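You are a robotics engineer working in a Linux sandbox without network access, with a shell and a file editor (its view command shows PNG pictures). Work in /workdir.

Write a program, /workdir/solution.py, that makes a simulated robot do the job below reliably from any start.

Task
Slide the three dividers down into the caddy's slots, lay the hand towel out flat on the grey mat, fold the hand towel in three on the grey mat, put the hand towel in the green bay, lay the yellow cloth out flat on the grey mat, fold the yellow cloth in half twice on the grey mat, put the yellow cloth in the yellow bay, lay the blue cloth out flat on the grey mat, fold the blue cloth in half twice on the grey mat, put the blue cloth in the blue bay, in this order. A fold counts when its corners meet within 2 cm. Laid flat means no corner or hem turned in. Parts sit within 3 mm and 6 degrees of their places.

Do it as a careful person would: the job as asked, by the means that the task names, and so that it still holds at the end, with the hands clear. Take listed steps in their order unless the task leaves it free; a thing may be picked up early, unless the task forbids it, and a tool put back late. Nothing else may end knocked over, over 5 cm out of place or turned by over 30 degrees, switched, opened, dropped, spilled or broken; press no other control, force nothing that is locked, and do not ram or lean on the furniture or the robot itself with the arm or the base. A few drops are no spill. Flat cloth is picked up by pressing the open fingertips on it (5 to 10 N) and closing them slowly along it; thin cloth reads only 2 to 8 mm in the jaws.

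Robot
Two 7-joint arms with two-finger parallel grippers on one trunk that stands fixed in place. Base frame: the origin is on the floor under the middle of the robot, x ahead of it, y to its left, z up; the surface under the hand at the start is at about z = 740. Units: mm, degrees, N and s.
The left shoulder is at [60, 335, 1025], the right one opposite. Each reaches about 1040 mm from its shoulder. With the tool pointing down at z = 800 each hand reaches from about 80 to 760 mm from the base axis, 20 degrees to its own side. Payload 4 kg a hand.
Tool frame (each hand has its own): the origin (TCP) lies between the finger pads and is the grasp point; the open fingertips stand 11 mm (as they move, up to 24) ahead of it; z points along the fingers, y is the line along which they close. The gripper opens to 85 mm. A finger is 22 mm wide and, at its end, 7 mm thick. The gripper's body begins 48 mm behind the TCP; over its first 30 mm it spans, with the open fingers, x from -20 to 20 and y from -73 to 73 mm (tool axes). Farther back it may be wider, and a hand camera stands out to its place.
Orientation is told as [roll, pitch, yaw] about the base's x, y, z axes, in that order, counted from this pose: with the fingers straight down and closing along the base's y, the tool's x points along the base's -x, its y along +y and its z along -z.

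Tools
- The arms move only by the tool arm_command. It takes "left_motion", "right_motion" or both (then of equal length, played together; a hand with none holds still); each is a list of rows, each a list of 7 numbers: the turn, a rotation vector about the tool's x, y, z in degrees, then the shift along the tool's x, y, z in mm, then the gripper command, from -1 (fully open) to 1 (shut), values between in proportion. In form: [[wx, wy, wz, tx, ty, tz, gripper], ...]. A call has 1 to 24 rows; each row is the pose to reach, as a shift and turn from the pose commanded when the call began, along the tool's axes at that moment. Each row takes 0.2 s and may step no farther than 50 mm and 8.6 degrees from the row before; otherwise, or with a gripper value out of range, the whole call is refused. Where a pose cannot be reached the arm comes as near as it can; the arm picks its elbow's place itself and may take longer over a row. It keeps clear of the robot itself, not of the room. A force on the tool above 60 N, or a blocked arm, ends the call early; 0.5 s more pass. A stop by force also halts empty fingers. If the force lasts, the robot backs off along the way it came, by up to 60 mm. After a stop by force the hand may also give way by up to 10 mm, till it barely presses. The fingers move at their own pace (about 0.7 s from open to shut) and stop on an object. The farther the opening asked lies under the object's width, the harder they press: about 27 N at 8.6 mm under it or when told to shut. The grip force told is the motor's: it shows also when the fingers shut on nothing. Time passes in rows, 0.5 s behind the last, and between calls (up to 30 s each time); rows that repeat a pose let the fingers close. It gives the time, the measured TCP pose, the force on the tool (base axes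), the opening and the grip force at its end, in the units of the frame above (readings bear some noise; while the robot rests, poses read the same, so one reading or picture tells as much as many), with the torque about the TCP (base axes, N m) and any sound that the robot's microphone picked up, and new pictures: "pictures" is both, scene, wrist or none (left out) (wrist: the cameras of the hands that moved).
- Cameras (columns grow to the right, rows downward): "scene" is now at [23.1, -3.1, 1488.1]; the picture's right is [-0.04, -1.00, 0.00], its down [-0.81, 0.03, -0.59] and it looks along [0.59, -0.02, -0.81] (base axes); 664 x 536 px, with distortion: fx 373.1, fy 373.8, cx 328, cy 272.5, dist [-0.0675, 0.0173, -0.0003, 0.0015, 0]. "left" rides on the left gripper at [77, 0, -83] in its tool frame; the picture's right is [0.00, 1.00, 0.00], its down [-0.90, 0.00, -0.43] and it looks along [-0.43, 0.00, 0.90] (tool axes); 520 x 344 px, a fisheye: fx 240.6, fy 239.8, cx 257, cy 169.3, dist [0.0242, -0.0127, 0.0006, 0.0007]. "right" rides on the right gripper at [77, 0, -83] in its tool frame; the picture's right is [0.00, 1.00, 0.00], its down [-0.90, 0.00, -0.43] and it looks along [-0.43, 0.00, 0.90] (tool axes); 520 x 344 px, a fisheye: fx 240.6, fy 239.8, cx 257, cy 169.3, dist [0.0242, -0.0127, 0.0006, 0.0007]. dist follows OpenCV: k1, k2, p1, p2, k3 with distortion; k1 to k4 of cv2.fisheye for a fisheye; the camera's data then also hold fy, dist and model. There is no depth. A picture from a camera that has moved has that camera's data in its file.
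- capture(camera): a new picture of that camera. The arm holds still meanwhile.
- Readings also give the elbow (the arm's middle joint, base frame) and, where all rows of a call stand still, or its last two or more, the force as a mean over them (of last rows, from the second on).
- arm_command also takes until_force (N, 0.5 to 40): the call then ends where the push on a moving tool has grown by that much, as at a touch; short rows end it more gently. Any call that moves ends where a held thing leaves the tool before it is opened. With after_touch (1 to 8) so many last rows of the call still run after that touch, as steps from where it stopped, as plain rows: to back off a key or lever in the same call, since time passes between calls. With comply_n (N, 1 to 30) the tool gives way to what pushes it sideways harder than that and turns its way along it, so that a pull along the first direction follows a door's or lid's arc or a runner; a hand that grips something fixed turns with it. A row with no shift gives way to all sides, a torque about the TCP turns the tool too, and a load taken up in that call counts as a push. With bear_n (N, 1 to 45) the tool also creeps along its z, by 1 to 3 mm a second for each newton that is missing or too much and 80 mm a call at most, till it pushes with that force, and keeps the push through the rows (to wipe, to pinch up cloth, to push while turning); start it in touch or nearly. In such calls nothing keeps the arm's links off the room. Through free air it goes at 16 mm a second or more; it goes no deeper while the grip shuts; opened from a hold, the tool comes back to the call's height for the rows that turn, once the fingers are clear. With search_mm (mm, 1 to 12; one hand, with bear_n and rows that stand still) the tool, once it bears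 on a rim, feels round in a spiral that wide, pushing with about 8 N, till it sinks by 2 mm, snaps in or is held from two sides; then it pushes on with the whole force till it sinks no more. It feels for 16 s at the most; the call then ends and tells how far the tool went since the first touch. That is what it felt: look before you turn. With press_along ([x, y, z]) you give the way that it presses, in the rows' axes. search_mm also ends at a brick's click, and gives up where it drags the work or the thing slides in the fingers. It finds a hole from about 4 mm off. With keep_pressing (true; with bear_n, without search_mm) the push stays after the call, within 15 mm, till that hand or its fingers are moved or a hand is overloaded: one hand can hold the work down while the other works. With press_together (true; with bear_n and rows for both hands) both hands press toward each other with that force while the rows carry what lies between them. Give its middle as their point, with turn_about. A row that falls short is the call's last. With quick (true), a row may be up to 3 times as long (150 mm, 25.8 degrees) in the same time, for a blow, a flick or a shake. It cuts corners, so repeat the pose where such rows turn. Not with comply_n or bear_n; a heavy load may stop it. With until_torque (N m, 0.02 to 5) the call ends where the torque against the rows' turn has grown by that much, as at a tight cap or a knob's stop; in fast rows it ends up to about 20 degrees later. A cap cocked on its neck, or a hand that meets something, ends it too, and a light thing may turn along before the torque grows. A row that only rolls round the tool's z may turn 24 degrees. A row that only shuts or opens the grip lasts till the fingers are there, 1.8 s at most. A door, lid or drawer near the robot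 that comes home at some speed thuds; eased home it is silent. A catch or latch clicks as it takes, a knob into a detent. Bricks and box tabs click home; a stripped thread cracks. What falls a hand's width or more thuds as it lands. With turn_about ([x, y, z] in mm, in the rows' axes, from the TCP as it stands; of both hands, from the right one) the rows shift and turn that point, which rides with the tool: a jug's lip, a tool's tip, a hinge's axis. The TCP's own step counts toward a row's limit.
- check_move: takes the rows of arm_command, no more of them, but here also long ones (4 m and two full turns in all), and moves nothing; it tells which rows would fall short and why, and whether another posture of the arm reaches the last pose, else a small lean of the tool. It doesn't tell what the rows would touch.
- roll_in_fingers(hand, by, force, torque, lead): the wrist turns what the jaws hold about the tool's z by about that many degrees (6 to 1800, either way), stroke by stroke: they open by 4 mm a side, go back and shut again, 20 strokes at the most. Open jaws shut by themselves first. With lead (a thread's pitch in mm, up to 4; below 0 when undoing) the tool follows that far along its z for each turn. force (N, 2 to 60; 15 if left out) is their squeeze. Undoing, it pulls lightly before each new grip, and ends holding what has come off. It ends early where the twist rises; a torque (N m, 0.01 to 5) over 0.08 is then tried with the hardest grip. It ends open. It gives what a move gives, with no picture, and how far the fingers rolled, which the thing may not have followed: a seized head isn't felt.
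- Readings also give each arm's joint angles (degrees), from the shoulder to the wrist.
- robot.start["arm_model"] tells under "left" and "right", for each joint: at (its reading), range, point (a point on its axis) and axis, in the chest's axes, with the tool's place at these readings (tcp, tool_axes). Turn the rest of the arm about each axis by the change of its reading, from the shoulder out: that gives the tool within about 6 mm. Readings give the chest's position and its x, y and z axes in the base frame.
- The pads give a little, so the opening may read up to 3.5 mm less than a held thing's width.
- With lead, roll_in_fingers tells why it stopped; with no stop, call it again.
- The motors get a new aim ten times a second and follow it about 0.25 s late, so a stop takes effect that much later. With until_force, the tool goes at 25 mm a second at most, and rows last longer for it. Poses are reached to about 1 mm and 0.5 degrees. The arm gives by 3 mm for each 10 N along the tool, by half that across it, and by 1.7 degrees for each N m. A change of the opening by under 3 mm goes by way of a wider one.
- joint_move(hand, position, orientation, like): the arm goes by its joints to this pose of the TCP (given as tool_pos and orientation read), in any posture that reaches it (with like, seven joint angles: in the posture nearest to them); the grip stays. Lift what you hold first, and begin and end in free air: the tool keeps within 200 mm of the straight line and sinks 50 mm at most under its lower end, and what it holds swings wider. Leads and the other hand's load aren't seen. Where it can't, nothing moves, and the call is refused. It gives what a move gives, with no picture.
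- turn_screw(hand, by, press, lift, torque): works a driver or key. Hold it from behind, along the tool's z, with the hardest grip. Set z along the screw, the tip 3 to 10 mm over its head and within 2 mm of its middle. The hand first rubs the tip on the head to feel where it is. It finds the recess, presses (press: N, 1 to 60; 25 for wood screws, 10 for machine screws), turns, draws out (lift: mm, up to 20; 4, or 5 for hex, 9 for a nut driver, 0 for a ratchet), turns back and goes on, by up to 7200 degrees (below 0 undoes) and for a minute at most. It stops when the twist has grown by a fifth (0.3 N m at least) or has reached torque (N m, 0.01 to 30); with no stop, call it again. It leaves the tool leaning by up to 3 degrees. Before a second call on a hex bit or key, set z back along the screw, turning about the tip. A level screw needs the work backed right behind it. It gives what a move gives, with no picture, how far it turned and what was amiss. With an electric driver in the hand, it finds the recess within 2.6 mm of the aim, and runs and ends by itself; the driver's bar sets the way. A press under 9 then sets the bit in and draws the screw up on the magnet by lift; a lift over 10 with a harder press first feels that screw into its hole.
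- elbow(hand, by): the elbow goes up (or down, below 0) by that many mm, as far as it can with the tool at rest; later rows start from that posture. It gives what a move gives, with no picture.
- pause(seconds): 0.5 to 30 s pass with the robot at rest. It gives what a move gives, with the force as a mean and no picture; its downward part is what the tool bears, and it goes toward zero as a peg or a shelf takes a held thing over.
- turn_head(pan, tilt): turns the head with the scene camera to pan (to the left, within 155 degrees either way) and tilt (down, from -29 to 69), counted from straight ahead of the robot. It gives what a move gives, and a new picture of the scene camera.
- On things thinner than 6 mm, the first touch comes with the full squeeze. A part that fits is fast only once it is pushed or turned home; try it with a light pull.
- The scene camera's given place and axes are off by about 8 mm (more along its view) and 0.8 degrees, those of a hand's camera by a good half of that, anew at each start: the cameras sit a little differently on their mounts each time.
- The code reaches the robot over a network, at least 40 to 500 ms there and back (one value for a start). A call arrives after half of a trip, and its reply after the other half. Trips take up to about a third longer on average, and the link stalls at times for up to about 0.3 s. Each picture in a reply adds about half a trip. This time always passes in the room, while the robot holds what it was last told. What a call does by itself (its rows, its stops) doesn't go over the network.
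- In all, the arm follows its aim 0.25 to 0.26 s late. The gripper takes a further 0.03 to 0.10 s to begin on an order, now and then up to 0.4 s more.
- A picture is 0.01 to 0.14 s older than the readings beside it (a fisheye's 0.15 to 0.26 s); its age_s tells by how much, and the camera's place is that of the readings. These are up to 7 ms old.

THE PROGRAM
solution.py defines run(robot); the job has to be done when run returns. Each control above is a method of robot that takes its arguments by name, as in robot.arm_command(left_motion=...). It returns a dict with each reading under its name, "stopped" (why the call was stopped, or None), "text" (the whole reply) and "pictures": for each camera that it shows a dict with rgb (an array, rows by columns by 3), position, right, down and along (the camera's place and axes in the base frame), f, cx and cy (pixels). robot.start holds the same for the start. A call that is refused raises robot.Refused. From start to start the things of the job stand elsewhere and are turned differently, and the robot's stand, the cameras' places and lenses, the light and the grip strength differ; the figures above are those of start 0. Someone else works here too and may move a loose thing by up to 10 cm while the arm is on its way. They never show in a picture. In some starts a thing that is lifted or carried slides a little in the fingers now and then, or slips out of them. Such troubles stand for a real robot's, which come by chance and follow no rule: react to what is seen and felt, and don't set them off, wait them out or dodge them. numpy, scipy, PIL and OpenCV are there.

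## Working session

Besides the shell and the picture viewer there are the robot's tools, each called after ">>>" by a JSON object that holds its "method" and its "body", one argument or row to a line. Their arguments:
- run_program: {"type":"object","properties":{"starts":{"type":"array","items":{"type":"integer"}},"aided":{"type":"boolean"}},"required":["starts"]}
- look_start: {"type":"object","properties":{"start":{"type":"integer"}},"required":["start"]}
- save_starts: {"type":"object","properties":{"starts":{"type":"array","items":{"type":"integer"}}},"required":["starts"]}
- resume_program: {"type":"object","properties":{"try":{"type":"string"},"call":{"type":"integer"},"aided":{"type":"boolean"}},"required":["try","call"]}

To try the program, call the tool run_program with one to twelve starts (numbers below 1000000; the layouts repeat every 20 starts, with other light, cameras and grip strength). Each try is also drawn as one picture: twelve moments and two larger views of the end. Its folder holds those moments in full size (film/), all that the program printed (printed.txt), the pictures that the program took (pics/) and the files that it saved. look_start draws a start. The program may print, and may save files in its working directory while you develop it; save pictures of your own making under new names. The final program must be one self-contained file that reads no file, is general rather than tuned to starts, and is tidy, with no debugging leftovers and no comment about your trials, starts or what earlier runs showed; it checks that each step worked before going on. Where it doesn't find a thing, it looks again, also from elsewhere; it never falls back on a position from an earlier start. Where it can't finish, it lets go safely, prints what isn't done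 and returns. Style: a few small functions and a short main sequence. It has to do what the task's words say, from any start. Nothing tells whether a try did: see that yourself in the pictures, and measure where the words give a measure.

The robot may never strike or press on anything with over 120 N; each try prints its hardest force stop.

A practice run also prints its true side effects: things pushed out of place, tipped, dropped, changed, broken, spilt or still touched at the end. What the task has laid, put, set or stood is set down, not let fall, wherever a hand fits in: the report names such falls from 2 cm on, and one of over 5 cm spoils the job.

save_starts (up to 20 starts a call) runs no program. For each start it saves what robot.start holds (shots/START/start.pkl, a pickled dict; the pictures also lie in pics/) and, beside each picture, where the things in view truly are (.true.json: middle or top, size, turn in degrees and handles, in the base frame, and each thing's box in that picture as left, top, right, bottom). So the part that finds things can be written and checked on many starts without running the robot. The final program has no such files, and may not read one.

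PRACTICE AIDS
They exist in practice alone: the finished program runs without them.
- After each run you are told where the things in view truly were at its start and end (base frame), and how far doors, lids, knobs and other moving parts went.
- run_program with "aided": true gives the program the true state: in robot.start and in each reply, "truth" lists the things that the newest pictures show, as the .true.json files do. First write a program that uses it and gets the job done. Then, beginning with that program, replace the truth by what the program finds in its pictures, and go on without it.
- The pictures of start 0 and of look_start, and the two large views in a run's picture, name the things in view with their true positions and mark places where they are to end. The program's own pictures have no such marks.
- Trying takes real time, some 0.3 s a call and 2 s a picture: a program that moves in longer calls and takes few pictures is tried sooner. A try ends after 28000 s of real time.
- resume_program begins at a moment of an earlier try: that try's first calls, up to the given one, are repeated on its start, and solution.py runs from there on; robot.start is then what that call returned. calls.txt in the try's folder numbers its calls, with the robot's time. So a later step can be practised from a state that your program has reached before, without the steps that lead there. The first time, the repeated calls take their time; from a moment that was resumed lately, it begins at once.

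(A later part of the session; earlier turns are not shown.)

View /workdir/view/m.png

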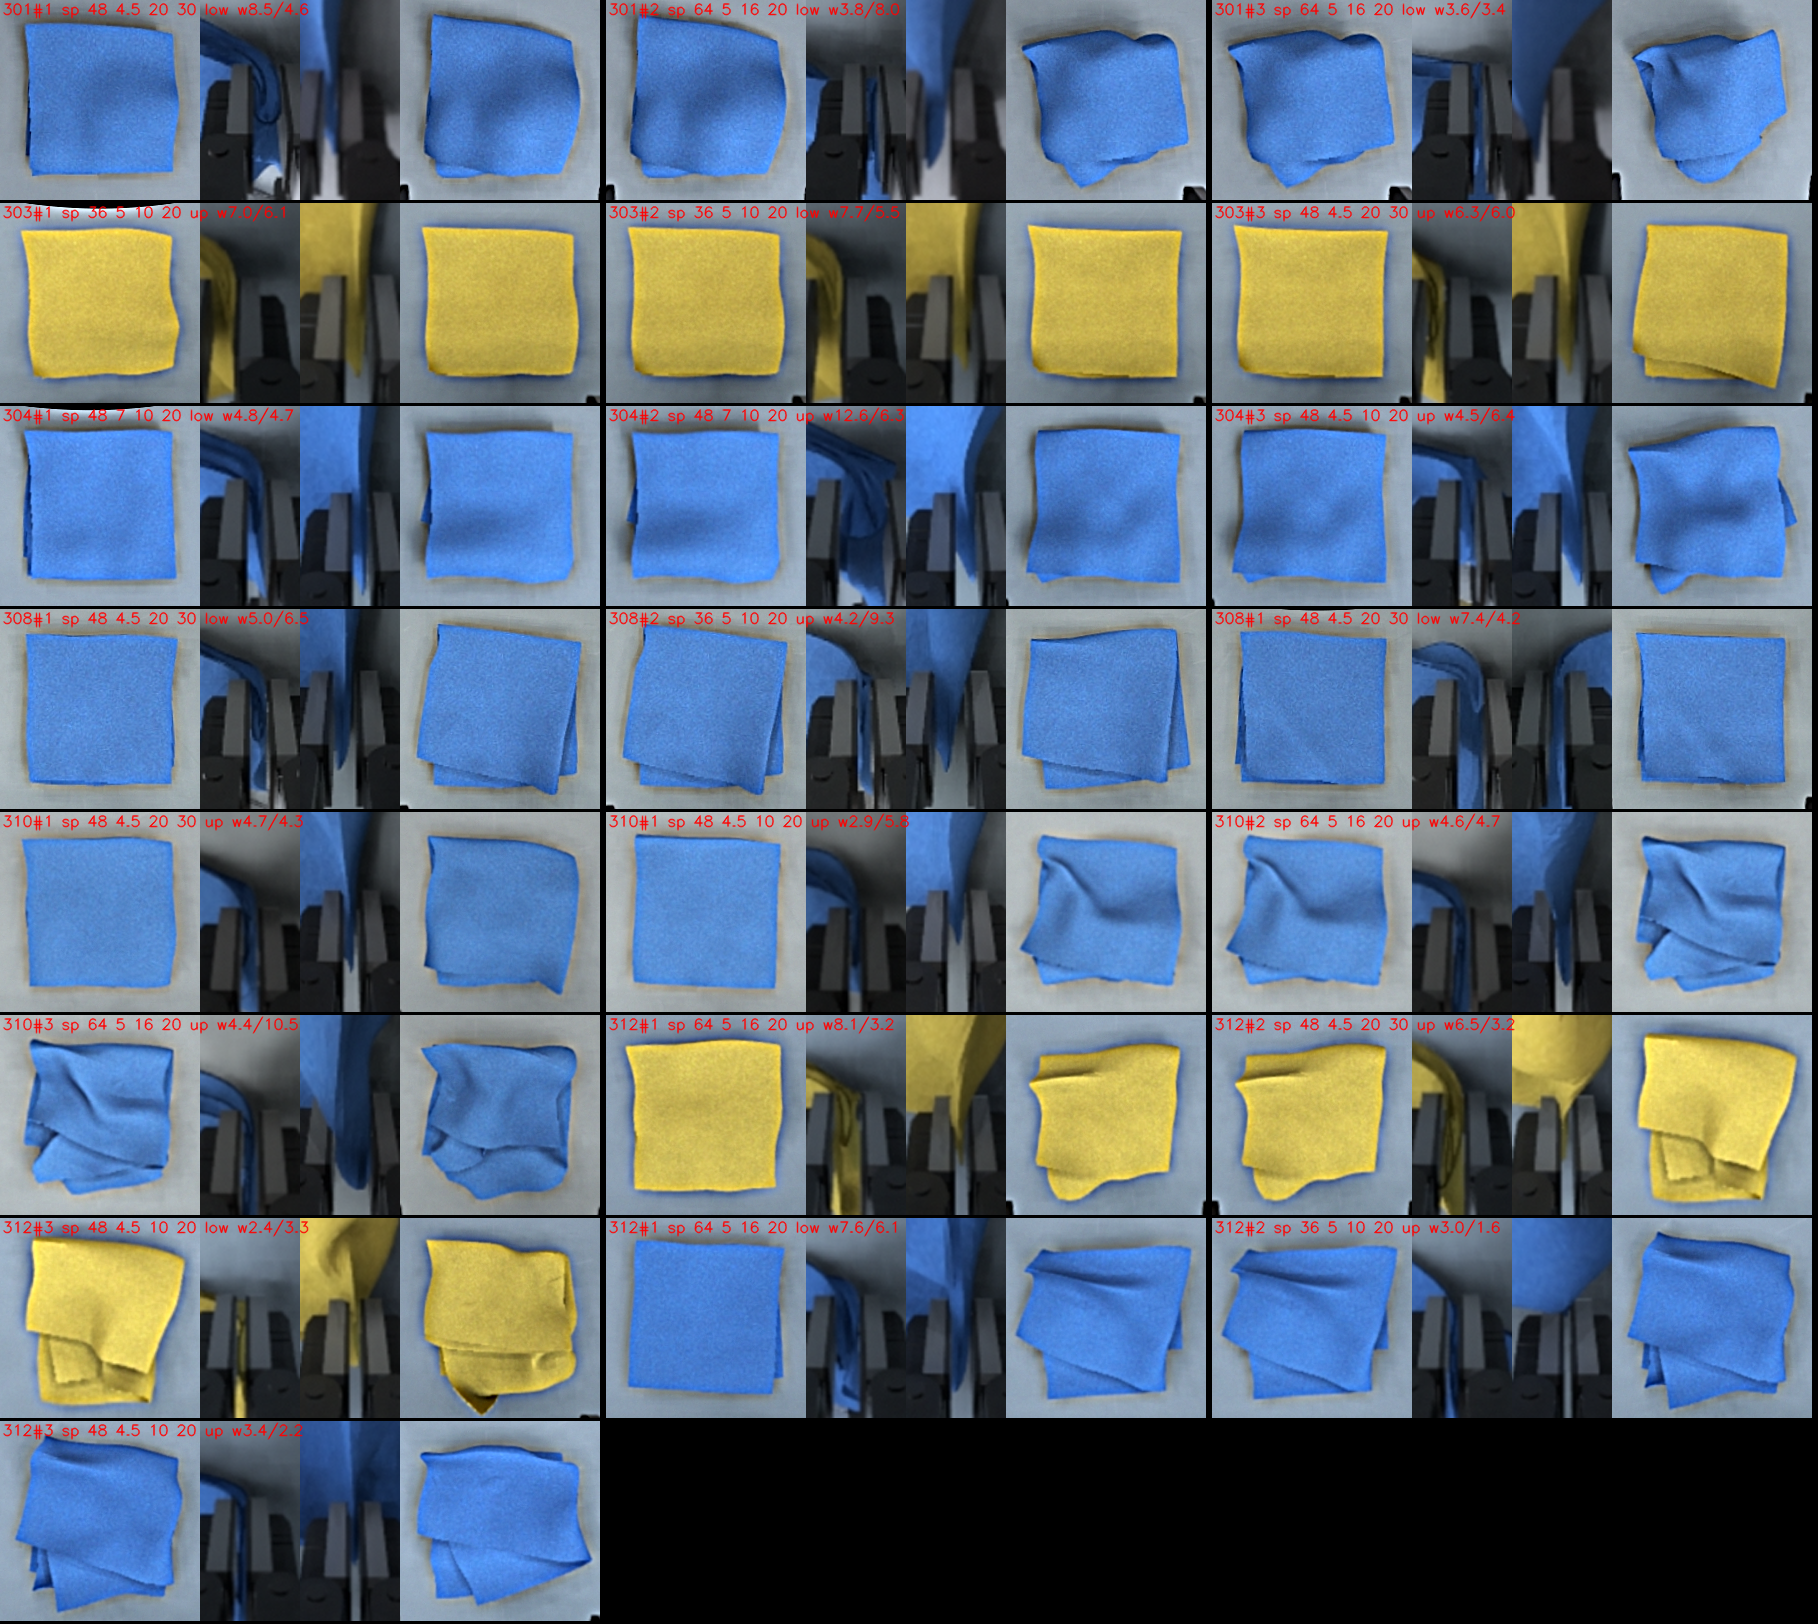

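```bash
cd /workdir && wc -l src/*.py exp/e6.py exp/e7.py && ls runs | tail -5
```

```text
   140 src/base.py
   236 src/caddy.py
   378 src/cloth.py
   101 src/dev.py
   312 src/dividers.py
    48 src/main.py
   222 src/rig.py
   154 src/sight.py
   127 src/vision.py
   113 exp/e6.py
   188 exp/e7.py
  2019 total
018_start308
018_start309
018_start310
018_start311
018_start312
```

```bash
cd /workdir && cat src/cloth.py src/main.py
```

```text
# ---------------------------------------------------------------- handling cloth

HEM = 50.0                          # so much of the cloth stands up between the fingers in a pinch at its edge
ASIDE = 15.0                        # a pinch's distance from a corner
WORK = np.array([405.0, 130.0])     # cloth is laid out as near to here as there is room
# Where the fingers meet, the line that they close along, and their first opening. With a slant, the hand leans
# outward by so much and only the outer finger slides; without one, both do.
Pinch = namedtuple("Pinch", "point outward jaw slant")


def at_edge(point, outward, hem=HEM, slant=4.0):
    """A pinch with one finger on the cloth and one on the mat beside it."""
    return Pinch(point - hem * heading(outward), outward, hem + 8, slant)


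def leans_to(aim):
    """The way that an aim leans, as a vector; an aim is a pose of the fingertips."""
    return np.sign(aim[3]) * heading(aim[5] - 90)


def centre(aims):
    return np.mean([aim[:2] for aim in aims.values()], 0)


def fingertips(pose, sign=1):
    """The pose of the fingertips from the TCP's; with sign -1 the other way round."""
    return shifted(pose, *sign * TIP * tool_axes(pose)[:, 2])


def lacks(room, poses, drifts):
    """By how much these hands' poses are out of reach, too near the things in the room and too near each other."""
    covers = [balls(hand, pose, drifts and drifts[hand]) for hand, pose in poses.items()]
    found = [[strain(hand, pose) for hand, pose in poses.items()], room.intrusions(np.vstack([cover[1:9] for cover in covers]))]
    return np.concatenate(found + ([(overlaps(*covers) + covers[0][:, 3:] / 7).ravel()] if covers[1:] else [])).clip(0)


def leaned(aims, leans):
    """Poses that have the fingertips at their aims, with so much more roll and pitch."""
    return {hand: fingertips(aims[hand] + [0, 0, 0, *lean, 0], -1) for hand, lean in zip(aims, np.reshape(leans, (-1, 2)))}


def leaning(room, aims, roll_cost=1.5, drifts=None, start=None):
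    """The least leans with which the hands can have their fingertips at these aims, and how awkward that is."""
    costs = np.tile([roll_cost / 4, 1 / 4], len(aims))
    if not lacks(room, leaned(aims, 0 * costs), drifts).any():
        return 0 * costs, 0.0
    fit = least_squares(lambda leans: np.concatenate([2 * lacks(room, leaned(aims, leans), drifts), costs * leans]),
                        start if np.any(start) else 3.0 * (costs < 1), x_scale=1.0, ftol=2e-2, max_nfev=16)
    return fit.x, length(fit.fun)


def course(aims, keys, way):
    """Aims for hands that move as one. A key is their middle's x, y and height, their turn, and their lean toward way."""
    keys = np.array(keys, float)
    steps = np.vstack([keys[:1], *[np.linspace(a, b, 2 + int(max(abs(b[3] - a[3]) / 25, length(b[:2] - a[:2]) / 150)))[1:]
                                   for a, b in zip(keys, keys[1:])]])
    return [{hand: np.array([*placed([x, y, turn], aim[:2] - centre(aims)), aim[2] + height,
                             lean * np.sign(wrap(aim[5] + keys[-1, 3] - way)), 0, aim[5] + turn]) for hand, aim in aims.items()}
            for x, y, height, turn, lean in steps]


def slope(end, way, turn, hang, run, lean):
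    """Keys that let hanging cloth come to rest, and then lay it down along way over a run that ends at end."""
    heights = [hang + 30] * 3 + [*np.linspace(hang + 10, 17, 5)]
    return [(*end - (1 - k) * run * heading(way), height, turn, lean * (0.3 + 0.7 * k))
            for k, height in zip((0, 0, 0, 0, 0.25, 0.5, 0.75, 1), heights)]


def site(room, way, depth, breadth):
    """The middle of a free place for a cloth that is so deep along way."""
    return room.free_spot(np.abs(placed([0, 0, way], (depth / 2, breadth / 2))) + (15, 70), WORK)


def free_turn(hand, aim, point, yaw):
    """The turn that takes a hand from an aim to this yaw at point, the way round that its wrist allows."""
    goal = np.array([*point, 0, 0, 0, yaw])
    return wrap(yaw - aim[5]) + SIDE[hand] * (wind(hand, goal) - wind(hand, aim) - winding(hand, aim, goal))


def plan(room, pinches, route, orders=None):
    """The best aims for these pinches, and what speaks against them; route gives the course that follows from aims."""
    options = []
    for order, turns in product(orders or permutations(HANDS, len(pinches)), product((90, -90), repeat=len(pinches))):
        aims, cost = {}, 0
        for hand, turn, (point, outward, jaw, slant) in zip(order, turns, pinches):
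            aims[hand] = np.array([*point, room.mat, slant * turn / 90, 0, outward + turn])
            under = placed([*point + leans_to(aims[hand]) * jaw / 2, outward], grid((-1, -1), (1, 1), 0.25) * (jaw / 2 + 13, 14))
            cost += 100 * lookup(np.float32(room.blocked), TABLE, under).mean()
            cost += 0.01 * abs(wind(hand, aims[hand]) - wind(hand, room.rig.pose(hand)))
        if all(strain(hand, aim) < 250 and 28 < wind(hand, aim) < 338 for hand, aim in aims.items()):
            steps = [aims, *route(aims)]
            for hand, aim in aims.items():
                winds = wind(hand, aim) + np.cumsum([winding(hand, a[hand], b[hand]) for a, b in zip(steps, steps[1:])])
                cost += max(np.abs(winds - 183).max() - 145, 0) / 2
            options.append((cost, steps))
    best = np.inf, None
    for cost, steps in sorted(options, key=lambda option: option[0]):
        for step, roll_cost, weight in ((steps[0], 20, 1), (steps[-1], 1.5, 0.3), (steps[-5], 1.5, 0.3)):
            cost += weight * leaning(room, step, roll_cost)[1] if cost < best[0] else 0
        best = min(best, (cost, steps[0]), key=lambda found: found[0])
    return best


def scooping(pose, side, jaw, gap, steepest):
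    """Where a hand goes from pose as its fingers shut from jaw to gap: the inner one stays, the outer one keeps to the mat."""
    def tips(pose, gap):
        return pose[:3] + np.array([(0, side * gap / 2, TIP - 4), (0, -side * (gap / 2 + 7), TIP - 4)]) @ tool_axes(pose).T

    tilted = pose + [0, 0, 0, side * np.clip(abs(pose[3]) * (jaw / max(gap, 1) - 1), 0, max(steepest - abs(pose[3]), 0)), 0, 0]
    inner, outer = tips(pose, jaw) - tips(tilted, gap)
    return shifted(tilted, *inner[:2], outer[2])


def pinch(room, aims, jaw, force=10, steepest=0):
    """Presses the open fingertips on the cloth, shuts them slowly and lifts a little."""
    def follow(hand, gap):
        return scooping(rig.pose(hand), np.sign(aims[hand][3]), rig.opening[hand], gap, steepest)

    rig, receded = room.rig, 0.0022 * max(jaw ** 2 - 2500, 0)
    poses = leaned(aims, leaning(room, aims, 20)[0])
    poses = {hand: shifted(pose, *leans_to(aims[hand]) * jaw / 2, -receded) for hand, pose in poses.items()}
    room.reach({hand: shifted(pose, dz=65) for hand, pose in poses.items()}, jaw)
    if rig.move({hand: shifted(pose, dz=26) for hand, pose in poses.items()}, 120):
        raise Trouble("a hand was stopped on its way to the cloth")
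    rig.move({hand: shifted(pose, dz=1) for hand, pose in poses.items()}, 25, until_force=5)
    rig.grip(aims, jaw, rows=3, bear_n=force)
    for _ in range(3):
        rig.opening.update({hand: min(rig.width(hand), jaw) for hand in aims})
        if not rig.grip(aims, 0, max(int(max(rig.opening[hand] for hand in aims) / 4.5), 1), follow, bear_n=force):
            break
    rig.move({hand: shifted(rig.pose(hand), dz=13) for hand in aims}, 60, rest=1)
    check_hold(rig, aims)


def check_hold(rig, hands):
    if not all(rig.holds(hand) for hand in hands):
        raise Trouble("the cloth is not in the fingers")


def carry(room, steps, speed, **options):
    """Takes the fingertips, with the cloth in them, through a course; a wrist that would meet its stop turns less."""
    rig = room.rig
    rig.settle(*steps[0])
    goals = {hand: [rig.pose(hand)] for hand in steps[0]}
    leans = np.ravel([(0, rig.pose(hand)[4]) for hand in goals])
    for aims in steps:
        for hand, aim in aims.items():
            there = wind(hand, goals[hand][-1]) + winding(hand, goals[hand][-1], aim)
            aim[5] += SIDE[hand] * (np.clip(there, 36, 330) - there)
        drifts = {hand: rig.drifts(hand, *in_steps([rig.unwound(hand, [*goals[hand], pose])], 240))[-1]
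                  for hand, pose in leaned(aims, leans).items()}
        leans = leaning(room, aims, drifts=drifts, start=leans)[0]
        for hand, pose in leaned(aims, leans).items():
            goals[hand].append(pose)
    goals = {hand: poses[1:] for hand, poses in goals.items()}
    if rig.clash(goals) > 8:
        raise Trouble("the arms would meet")
    stopped = rig.move(goals, speed, **options)
    check_hold(rig, goals)
    if stopped and "until_force" not in options:
        raise Trouble("a hand was stopped with the cloth")


def lay(room, steps, speed, gape=30, draw=((15, 30), (25, 90))):
    """Carries the cloth through a course and lets go; each hand draws off the way it leans, and the hem falls that way."""
    rig = room.rig
    carry(room, steps, speed, rest=1)
    rig.grip(steps[-1], gape, rows=1)
    room.let_go = centre(steps[-1])
    rig.move({hand: [shifted(rig.pose(hand), *ahead * leans_to(aim), up) for ahead, up in draw]
              for hand, aim in steps[-1].items()}, 150)


def shift(room, pinches, route, speed, orders=None, force=10, steepest=0, **release):
    """Pinches the cloth, carries it along a route and lets go."""
    cost, aims = plan(room, pinches, route, orders)
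    if cost > 30:
        raise Trouble("the cloth lies awkwardly")
    pinch(room, aims, pinches[0].jaw, force, steepest)
    lay(room, route(aims), speed, **release)


# ---------------------------------------------------------------- spreading

def detour(room, start, end):
    """A point that leads from start to end round the caddy, as far as that is worth the way."""
    def cost(via):
        line = np.vstack([np.linspace(start, via, 30), np.linspace(via, end, 30)])
        over = (np.abs(local(room.caddy, line)) < CADDY_HALF + 45).all(1).mean()
        return (length(via - start) + length(end - via)) * (1 + 3 * over)

    corners = box(room.caddy[:2], room.caddy[2], *2 * CADDY_HALF + 120)
    return min([(start + end) / 2, *corners[corners[:, 0] > 300]], key=cost)


def drawing_out(room, colour, aims):
    """The course on which one hand lets the cloth hang and draws it out along the mat, which brings a corner out."""
    (hand, aim), = aims.items()
    hang = length(SIZES[colour]) - HEM
    run = min(hang + 45, 370)
    end = room.free_spot((100, run / 2 + 10), WORK) + (0, run / 2)
    turn, via = free_turn(hand, aim, end, 180 * (aim[3] <= 0)), detour(room, aim[:2], end - (0, run))
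    return course(aims, [(*aim[:2], hang / 2, 0, 0), (*aim[:2], hang + 45, 0, 0), (*via, hang + 45, turn / 2, 0),
                         *slope(end, 90, turn, hang, run, 30)], 90)


def spread_by_one(room, colour, aims):
    steps, depth = drawing_out(room, colour, aims), length(SIZES[colour])
    lay(room, steps, 220)
    return box(centre(steps[-1]) + (0, HEM - depth / 2), 90, depth, 180)


def line_of(aims):
    """The way from the right hand to the left one, and their distance."""
    apart = (aims["left"] - aims["right"])[:2]
    return 90 + wrap(bearing(apart) - 90), length(apart)


def abreast(aims, span):
    """Two hands' aims, but so far apart and with the fingers closing across the line through them."""
    line = line_of(aims)[0]
    return {hand: np.array([*centre(aims) + SIDE[hand] * span / 2 * heading(line), *aim[2:5], aim[5] + wrap(line - aim[5], 180)])
            for hand, aim in aims.items()}


def laying_out(room, colour, aims, first):
    """The course from a first key on which two hands lay the cloth out; and where it then lies.

    Thin cloth is laid with its pinched hems pointing back, for only then do they fall outward.
    """
    (long, short), (line, span) = SIZES[colour], line_of(aims)
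    depth = short if span > 255 else long if abs(span + 2 * ASIDE - short) < 16 else length(SIZES[colour]) - 20
    reverse = long == short and sum(map(leans_to, aims.values())) @ heading(line - 90) > 0.5
    goal, way, run = (90, 0, 225) if span > 255 else (180, -90, 275) if reverse else (0, -90, 345)
    breadth = max(span + 2 * ASIDE, short)
    middle = site(room, way, depth, breadth)
    keys = slope(middle + (depth / 2 - HEM) * heading(way), way, goal - line, depth - HEM, run, 45)
    return course(aims, [first, *keys], way), box(middle, way, depth, breadth)


def spread_by_two(room, colour, aims):
    """Lets the cloth hang from two pinches, draws it taut between them and lays it out along the mat."""
    (line, span), hang = line_of(aims), length(SIZES[colour]) - HEM
    middle, spot, turn = centre(aims), room.free_spot((120, 150), WORK + (0, 90)), np.clip(line, 45, 135) - line
    keys = [(*middle + (spot - middle) * k ** 2, hang * min(1.4 * k, 1), turn * k ** 2, 0) for k in (0.35, 0.7, 1)]
    carry(room, course(abreast(aims, max(span - 12, 125)), keys, 0), 220)
    carry(room, course(abreast(aims, hang), keys[-1:], 0), 25, until_force=2)
    span = line_of({hand: fingertips(room.rig.pose(hand)) for hand in HANDS})[1] - 7
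    steps, rim = laying_out(room, colour, abreast(aims, span), keys[-1])
    lay(room, steps, 190)
    return rim


def edge_holds(room, colour, outline):
    """For a nearly flat cloth: the ends of each edge, worth more if it is whole and was not held last."""
    figure = outline.figure(90)
    for a, b in zip(figure, np.roll(figure, -1, 0)):
        blunt = max(length(outline.nearest(corner) - corner) for corner in (a, b))
        held = length((a + b) / 2 - room.let_go) < 90
        worth = 30 * np.exp(-np.clip(blunt, 3, 12) / 6 - np.abs(length(b - a) - SIZES[colour]).min() / 12 - 1.3 * held)
        yield worth, [at_edge(point, bearing(b - a) - 90) for point in (a + 19 * unit(b - a), b - 19 * unit(b - a))]


def corner_holds(colour, outline):
    """Pairs of corners, and corners with a stretch of edge, each with how likely lifting them is to spread the cloth."""
    corners, (long, short), aside = outline.corners()[:6], SIZES[colour], int(ASIDE) + 1
    for a, b in combinations(corners, 2):
        span, line = length(a.tip - b.tip), bearing(a.tip - b.tip)
        ends = [min(c.at - aside, c.at + aside, key=lambda at: abs(heading(outline.edge(at)[1] - line)[0])) for c in (a, b)]
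        straight = outline.bow(a.at, a.at + int(wrap(b.at - a.at, len(outline.rim)))) < 16
        edge = 8 if straight and abs(span - short) < 14 else 5 if straight and abs(span - long) < 14 else 0.3 if span > long + 14 else 1
        if span > 130:
            yield (a.score + 0.08) * (b.score + 0.08) * edge, [at_edge(*outline.edge(at)) for at in ends]
    for corner, k in product(corners[:3], (1, -1)):
        runs = [run for run in range(150, 240, 15) if outline.bow(corner.at, corner.at + k * run) < 11]
        if runs:
            yield 0.6 * corner.score ** 1.5 * runs[-1] / 200, [at_edge(*outline.edge(corner.at + k * r)) for r in (aside, runs[-1] - 14)]


def holds(room, colour, outline):
    """Ways to take hold of a cloth that is to be spread, as their worth and their pinches."""
    share, misfit, corners = outline.area / SIZES[colour].prod(), outline.misfit(), outline.corners()[:3]
    for corner, k in product(corners, (16, -16)):
        yield 0.05 * (corner.score + 0.08), [at_edge(*outline.edge(corner.at + k))]
    if share > 0.86 and misfit < 30:
        yield from edge_holds(room, colour, outline)
    elif share < 0.56 and misfit < 15:          # folded: only its top layer is taken
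        for corner in corners:
            outward = outline.edge(corner.at)[1]
            yield corner.score + 0.2, [Pinch(corner.tip - 68 * heading(outward), outward, 44, 4)]
    else:
        yield from corner_holds(colour, outline)


def spread(room, colour, outline):
    """Lifts the cloth by the most promising one or two places and lays it out again. Tells where it lies."""
    def route(aims):
        if len(aims) == 1:
            return drawing_out(room, colour, aims)
        return laying_out(room, colour, abreast(aims, line_of(aims)[1]), (*centre(aims), 200, 0, 0))[0]

    options = [(worth * room.chance.lognormal(0, 0.4), pinches) for worth, pinches in holds(room, colour, outline)]
    best, choice = 0, None
    for worth, pinches in sorted(options, key=lambda option: -option[0]):
        if worth > best:
            cost, aims = plan(room, pinches, route)
            if worth * np.exp(-cost / 12) > best:
                best, choice = worth * np.exp(-cost / 12), (aims, pinches[0].jaw)
    if choice is None:
        raise Trouble(f"the {colour} cloth is out of reach")
    pinch(room, *choice)
    return (spread_by_two if len(choice[0]) == 2 else spread_by_one)(room, colour, choice[0])


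def put_down(room, colour):
    """Ends a move that went wrong: cloth that is still aloft is laid down by one hand."""
    rig = room.rig
    aloft = [hand for hand in HANDS if rig.holds(hand) and rig.pose(hand)[2] > room.mat + 80][:1]
    shut = [hand for hand in HANDS if rig.opening[hand] < 20 and hand not in aloft]
    if shut:
        rig.grip(shut, 45, rows=1)
    for hand in aloft:
        room.reach({hand: rig.pose(hand)})
        spread_by_one(room, colour, {hand: np.array([*fingertips(rig.pose(hand))[:2], room.mat, 0, 0, rig.pose(hand)[5]])})


# ---------------------------------------------------------------- folding and stowing

def crease(outline, way, share, jaw=48):
    """Pinches near both ends of a line across way, this share of the way from the rear edge; the cloth's depth and breadth."""
    rear_left, rear_right, front_right, front_left = outline.figure(way)
    left, right = rear_left + share * (front_left - rear_left), rear_right + share * (front_right - rear_right)
    pinches = [Pinch(end + k * ASIDE * unit(left - right), bearing(left - right) - 90, jaw, 0) for end, k in ((left, -1), (right, 1))]
    return pinches, length(front_left + front_right - rear_left - rear_right) / 2, length(left - right)


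def fold_in_half(room, colour, outline, way=-90, jaw=48, force=10):
    """Lifts the cloth by its middle line and lays both halves down together, with the fold toward way."""
    pinches, depth, breadth = crease(outline, way, 0.5, jaw)
    hang, middle = (depth - jaw) / 2, site(room, way, depth / 2, breadth)
    keys = slope(middle + (depth / 4 - jaw / 2) * heading(way), way, wrap(way - pinches[0].outward), hang, hang + 35, 30)
    shift(room, pinches, lambda aims: course(aims, [(*centre(aims), k * hang, 0, 0) for k in (0.6, 1.2)] + keys, way), 115, force=force)
    return box(middle, way, depth / 2, breadth)


def fold_in_three(room, colour, outline, **release):
    """Lifts the towel by the line at a third, lays its long part out and turns the rest back onto that."""
    pinches, depth, breadth = crease(outline, 90, 0.322)
    middle, turn, hang = site(room, 90, depth / 3, breadth) + (0, 30), wrap(90 - pinches[0].outward), depth * 0.678 - 22
    x, tail = middle - (0, depth / 6)
    path = [*[(-40, hang + 25, 0)] * 3, (-40, hang + 8, 0), (70, 138, 0), (185, 60, 0), (150, 88, 5), (118, 100, 10),
            (75, 76, 24), (42, 48, 35), (20, 26, 40)]
    keys = [(x, tail + ahead, height, turn, lean) for ahead, height, lean in path]
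    shift(room, pinches, lambda aims: course(aims, [(*centre(aims), k * hang, 0, 0) for k in (0.5, 0.8)] + keys, -90), 120, **release)
    return box(middle, 90, depth / 3, breadth)


def stow_towel(room, colour, outline):
    """Carries the folded towel by both ends and sets it down in its bay."""
    def route(aims):
        turn, high = along - line_of(aims)[0], RIM + 60
        steps = course(aims, [(*centre(aims), high, 0, 6), *[(*bay, high, turn, 10)] * 3, (*bay, FLOOR + 20, turn, 20)], along)
        return [{hand: aim * [1, 1, 1, SIDE[hand], 1, 1] for hand, aim in step.items()} for step in steps]

    view_bay(room, colour)
    bay, along, figure = placed(room.caddy, BAYS[colour][0]), 90 + wrap(room.caddy[2], 180), outline.figure(0)
    ends = [at_edge(outline.nearest((a + b) / 2), bearing(b - a) - 90, 45) for a, b in (figure[:2], figure[2:])]
    shift(room, ends, route, 120, [("right", "left")], gape=40)


def fold_again(room, colour, outline):
    return fold_in_half(room, colour, outline, 0, 66, 16)


def stow_square(room, colour, outline):
    pass


# ---------------------------------------------------------------- the job

NAMES = {"green": "the hand towel", "yellow": "the yellow cloth", "blue": "the blue cloth"}
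# A shape that a cloth goes through: its sides along y and x, by how much they may fall short and be over,
# how far its outline may stray from straight sides, and the step that leads on from it.
Stage = namedtuple("Stage", "sides short over misfit step")


def stages(colour):
    if colour == "green":
        return [Stage(SIZES[colour], 11, 12, 6.5, fold_in_three), Stage((108, 254), 14, 14, 12, stow_towel)]
    return [Stage(SIZES[colour], 11, 12, 6.5, fold_in_half), Stage((122, 245), 12, 8, 8, fold_again),
            Stage((120, 118), 14, 11, 14, stow_square)]


def has_shape(outline, stage, slack=0.0):
    excess = outline.sides() - np.tile(stage.sides, 2)
    return -stage.short < excess.min() and excess.max() < stage.over and outline.misfit() < stage.misfit + slack


def put_away(room, colour):
    """Lays a cloth out, folds it and stows it; whenever it doesn't have the shape that is due, it is laid out anew."""
    shapes, due, rim, near_misses, done = stages(colour), 0, None, 0, []
    room.blocked[:] = False
    for _ in range(60):
        try:
            put_down(room, colour)
            outline, rim = view_cloth(room, colour, rim), None
            slack = np.clip(0.7 * (near_misses - 3), 0, 4)
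            stage = next((k for k in (due, due - 1) if 0 <= k < len(shapes) and has_shape(outline, shapes[k], slack * (k == 0))), None)
            stage = None if done[-3:] == [stage] * 3 else stage
            near_misses = near_misses + has_shape(outline, shapes[0], 5) if stage is None else 0
            done.append(stage)
            due, step = (0, spread) if stage is None else (stage + 1, shapes[stage].step)
            rim = step(room, colour, outline)
            if due == len(shapes) and is_stowed(room, colour):
                return
        except Trouble as trouble:
            rim = None
            print("Trying again:", trouble)
    raise Trouble("too many attempts")


def is_stowed(room, colour):
    view_bay(room, colour)
    return True
```

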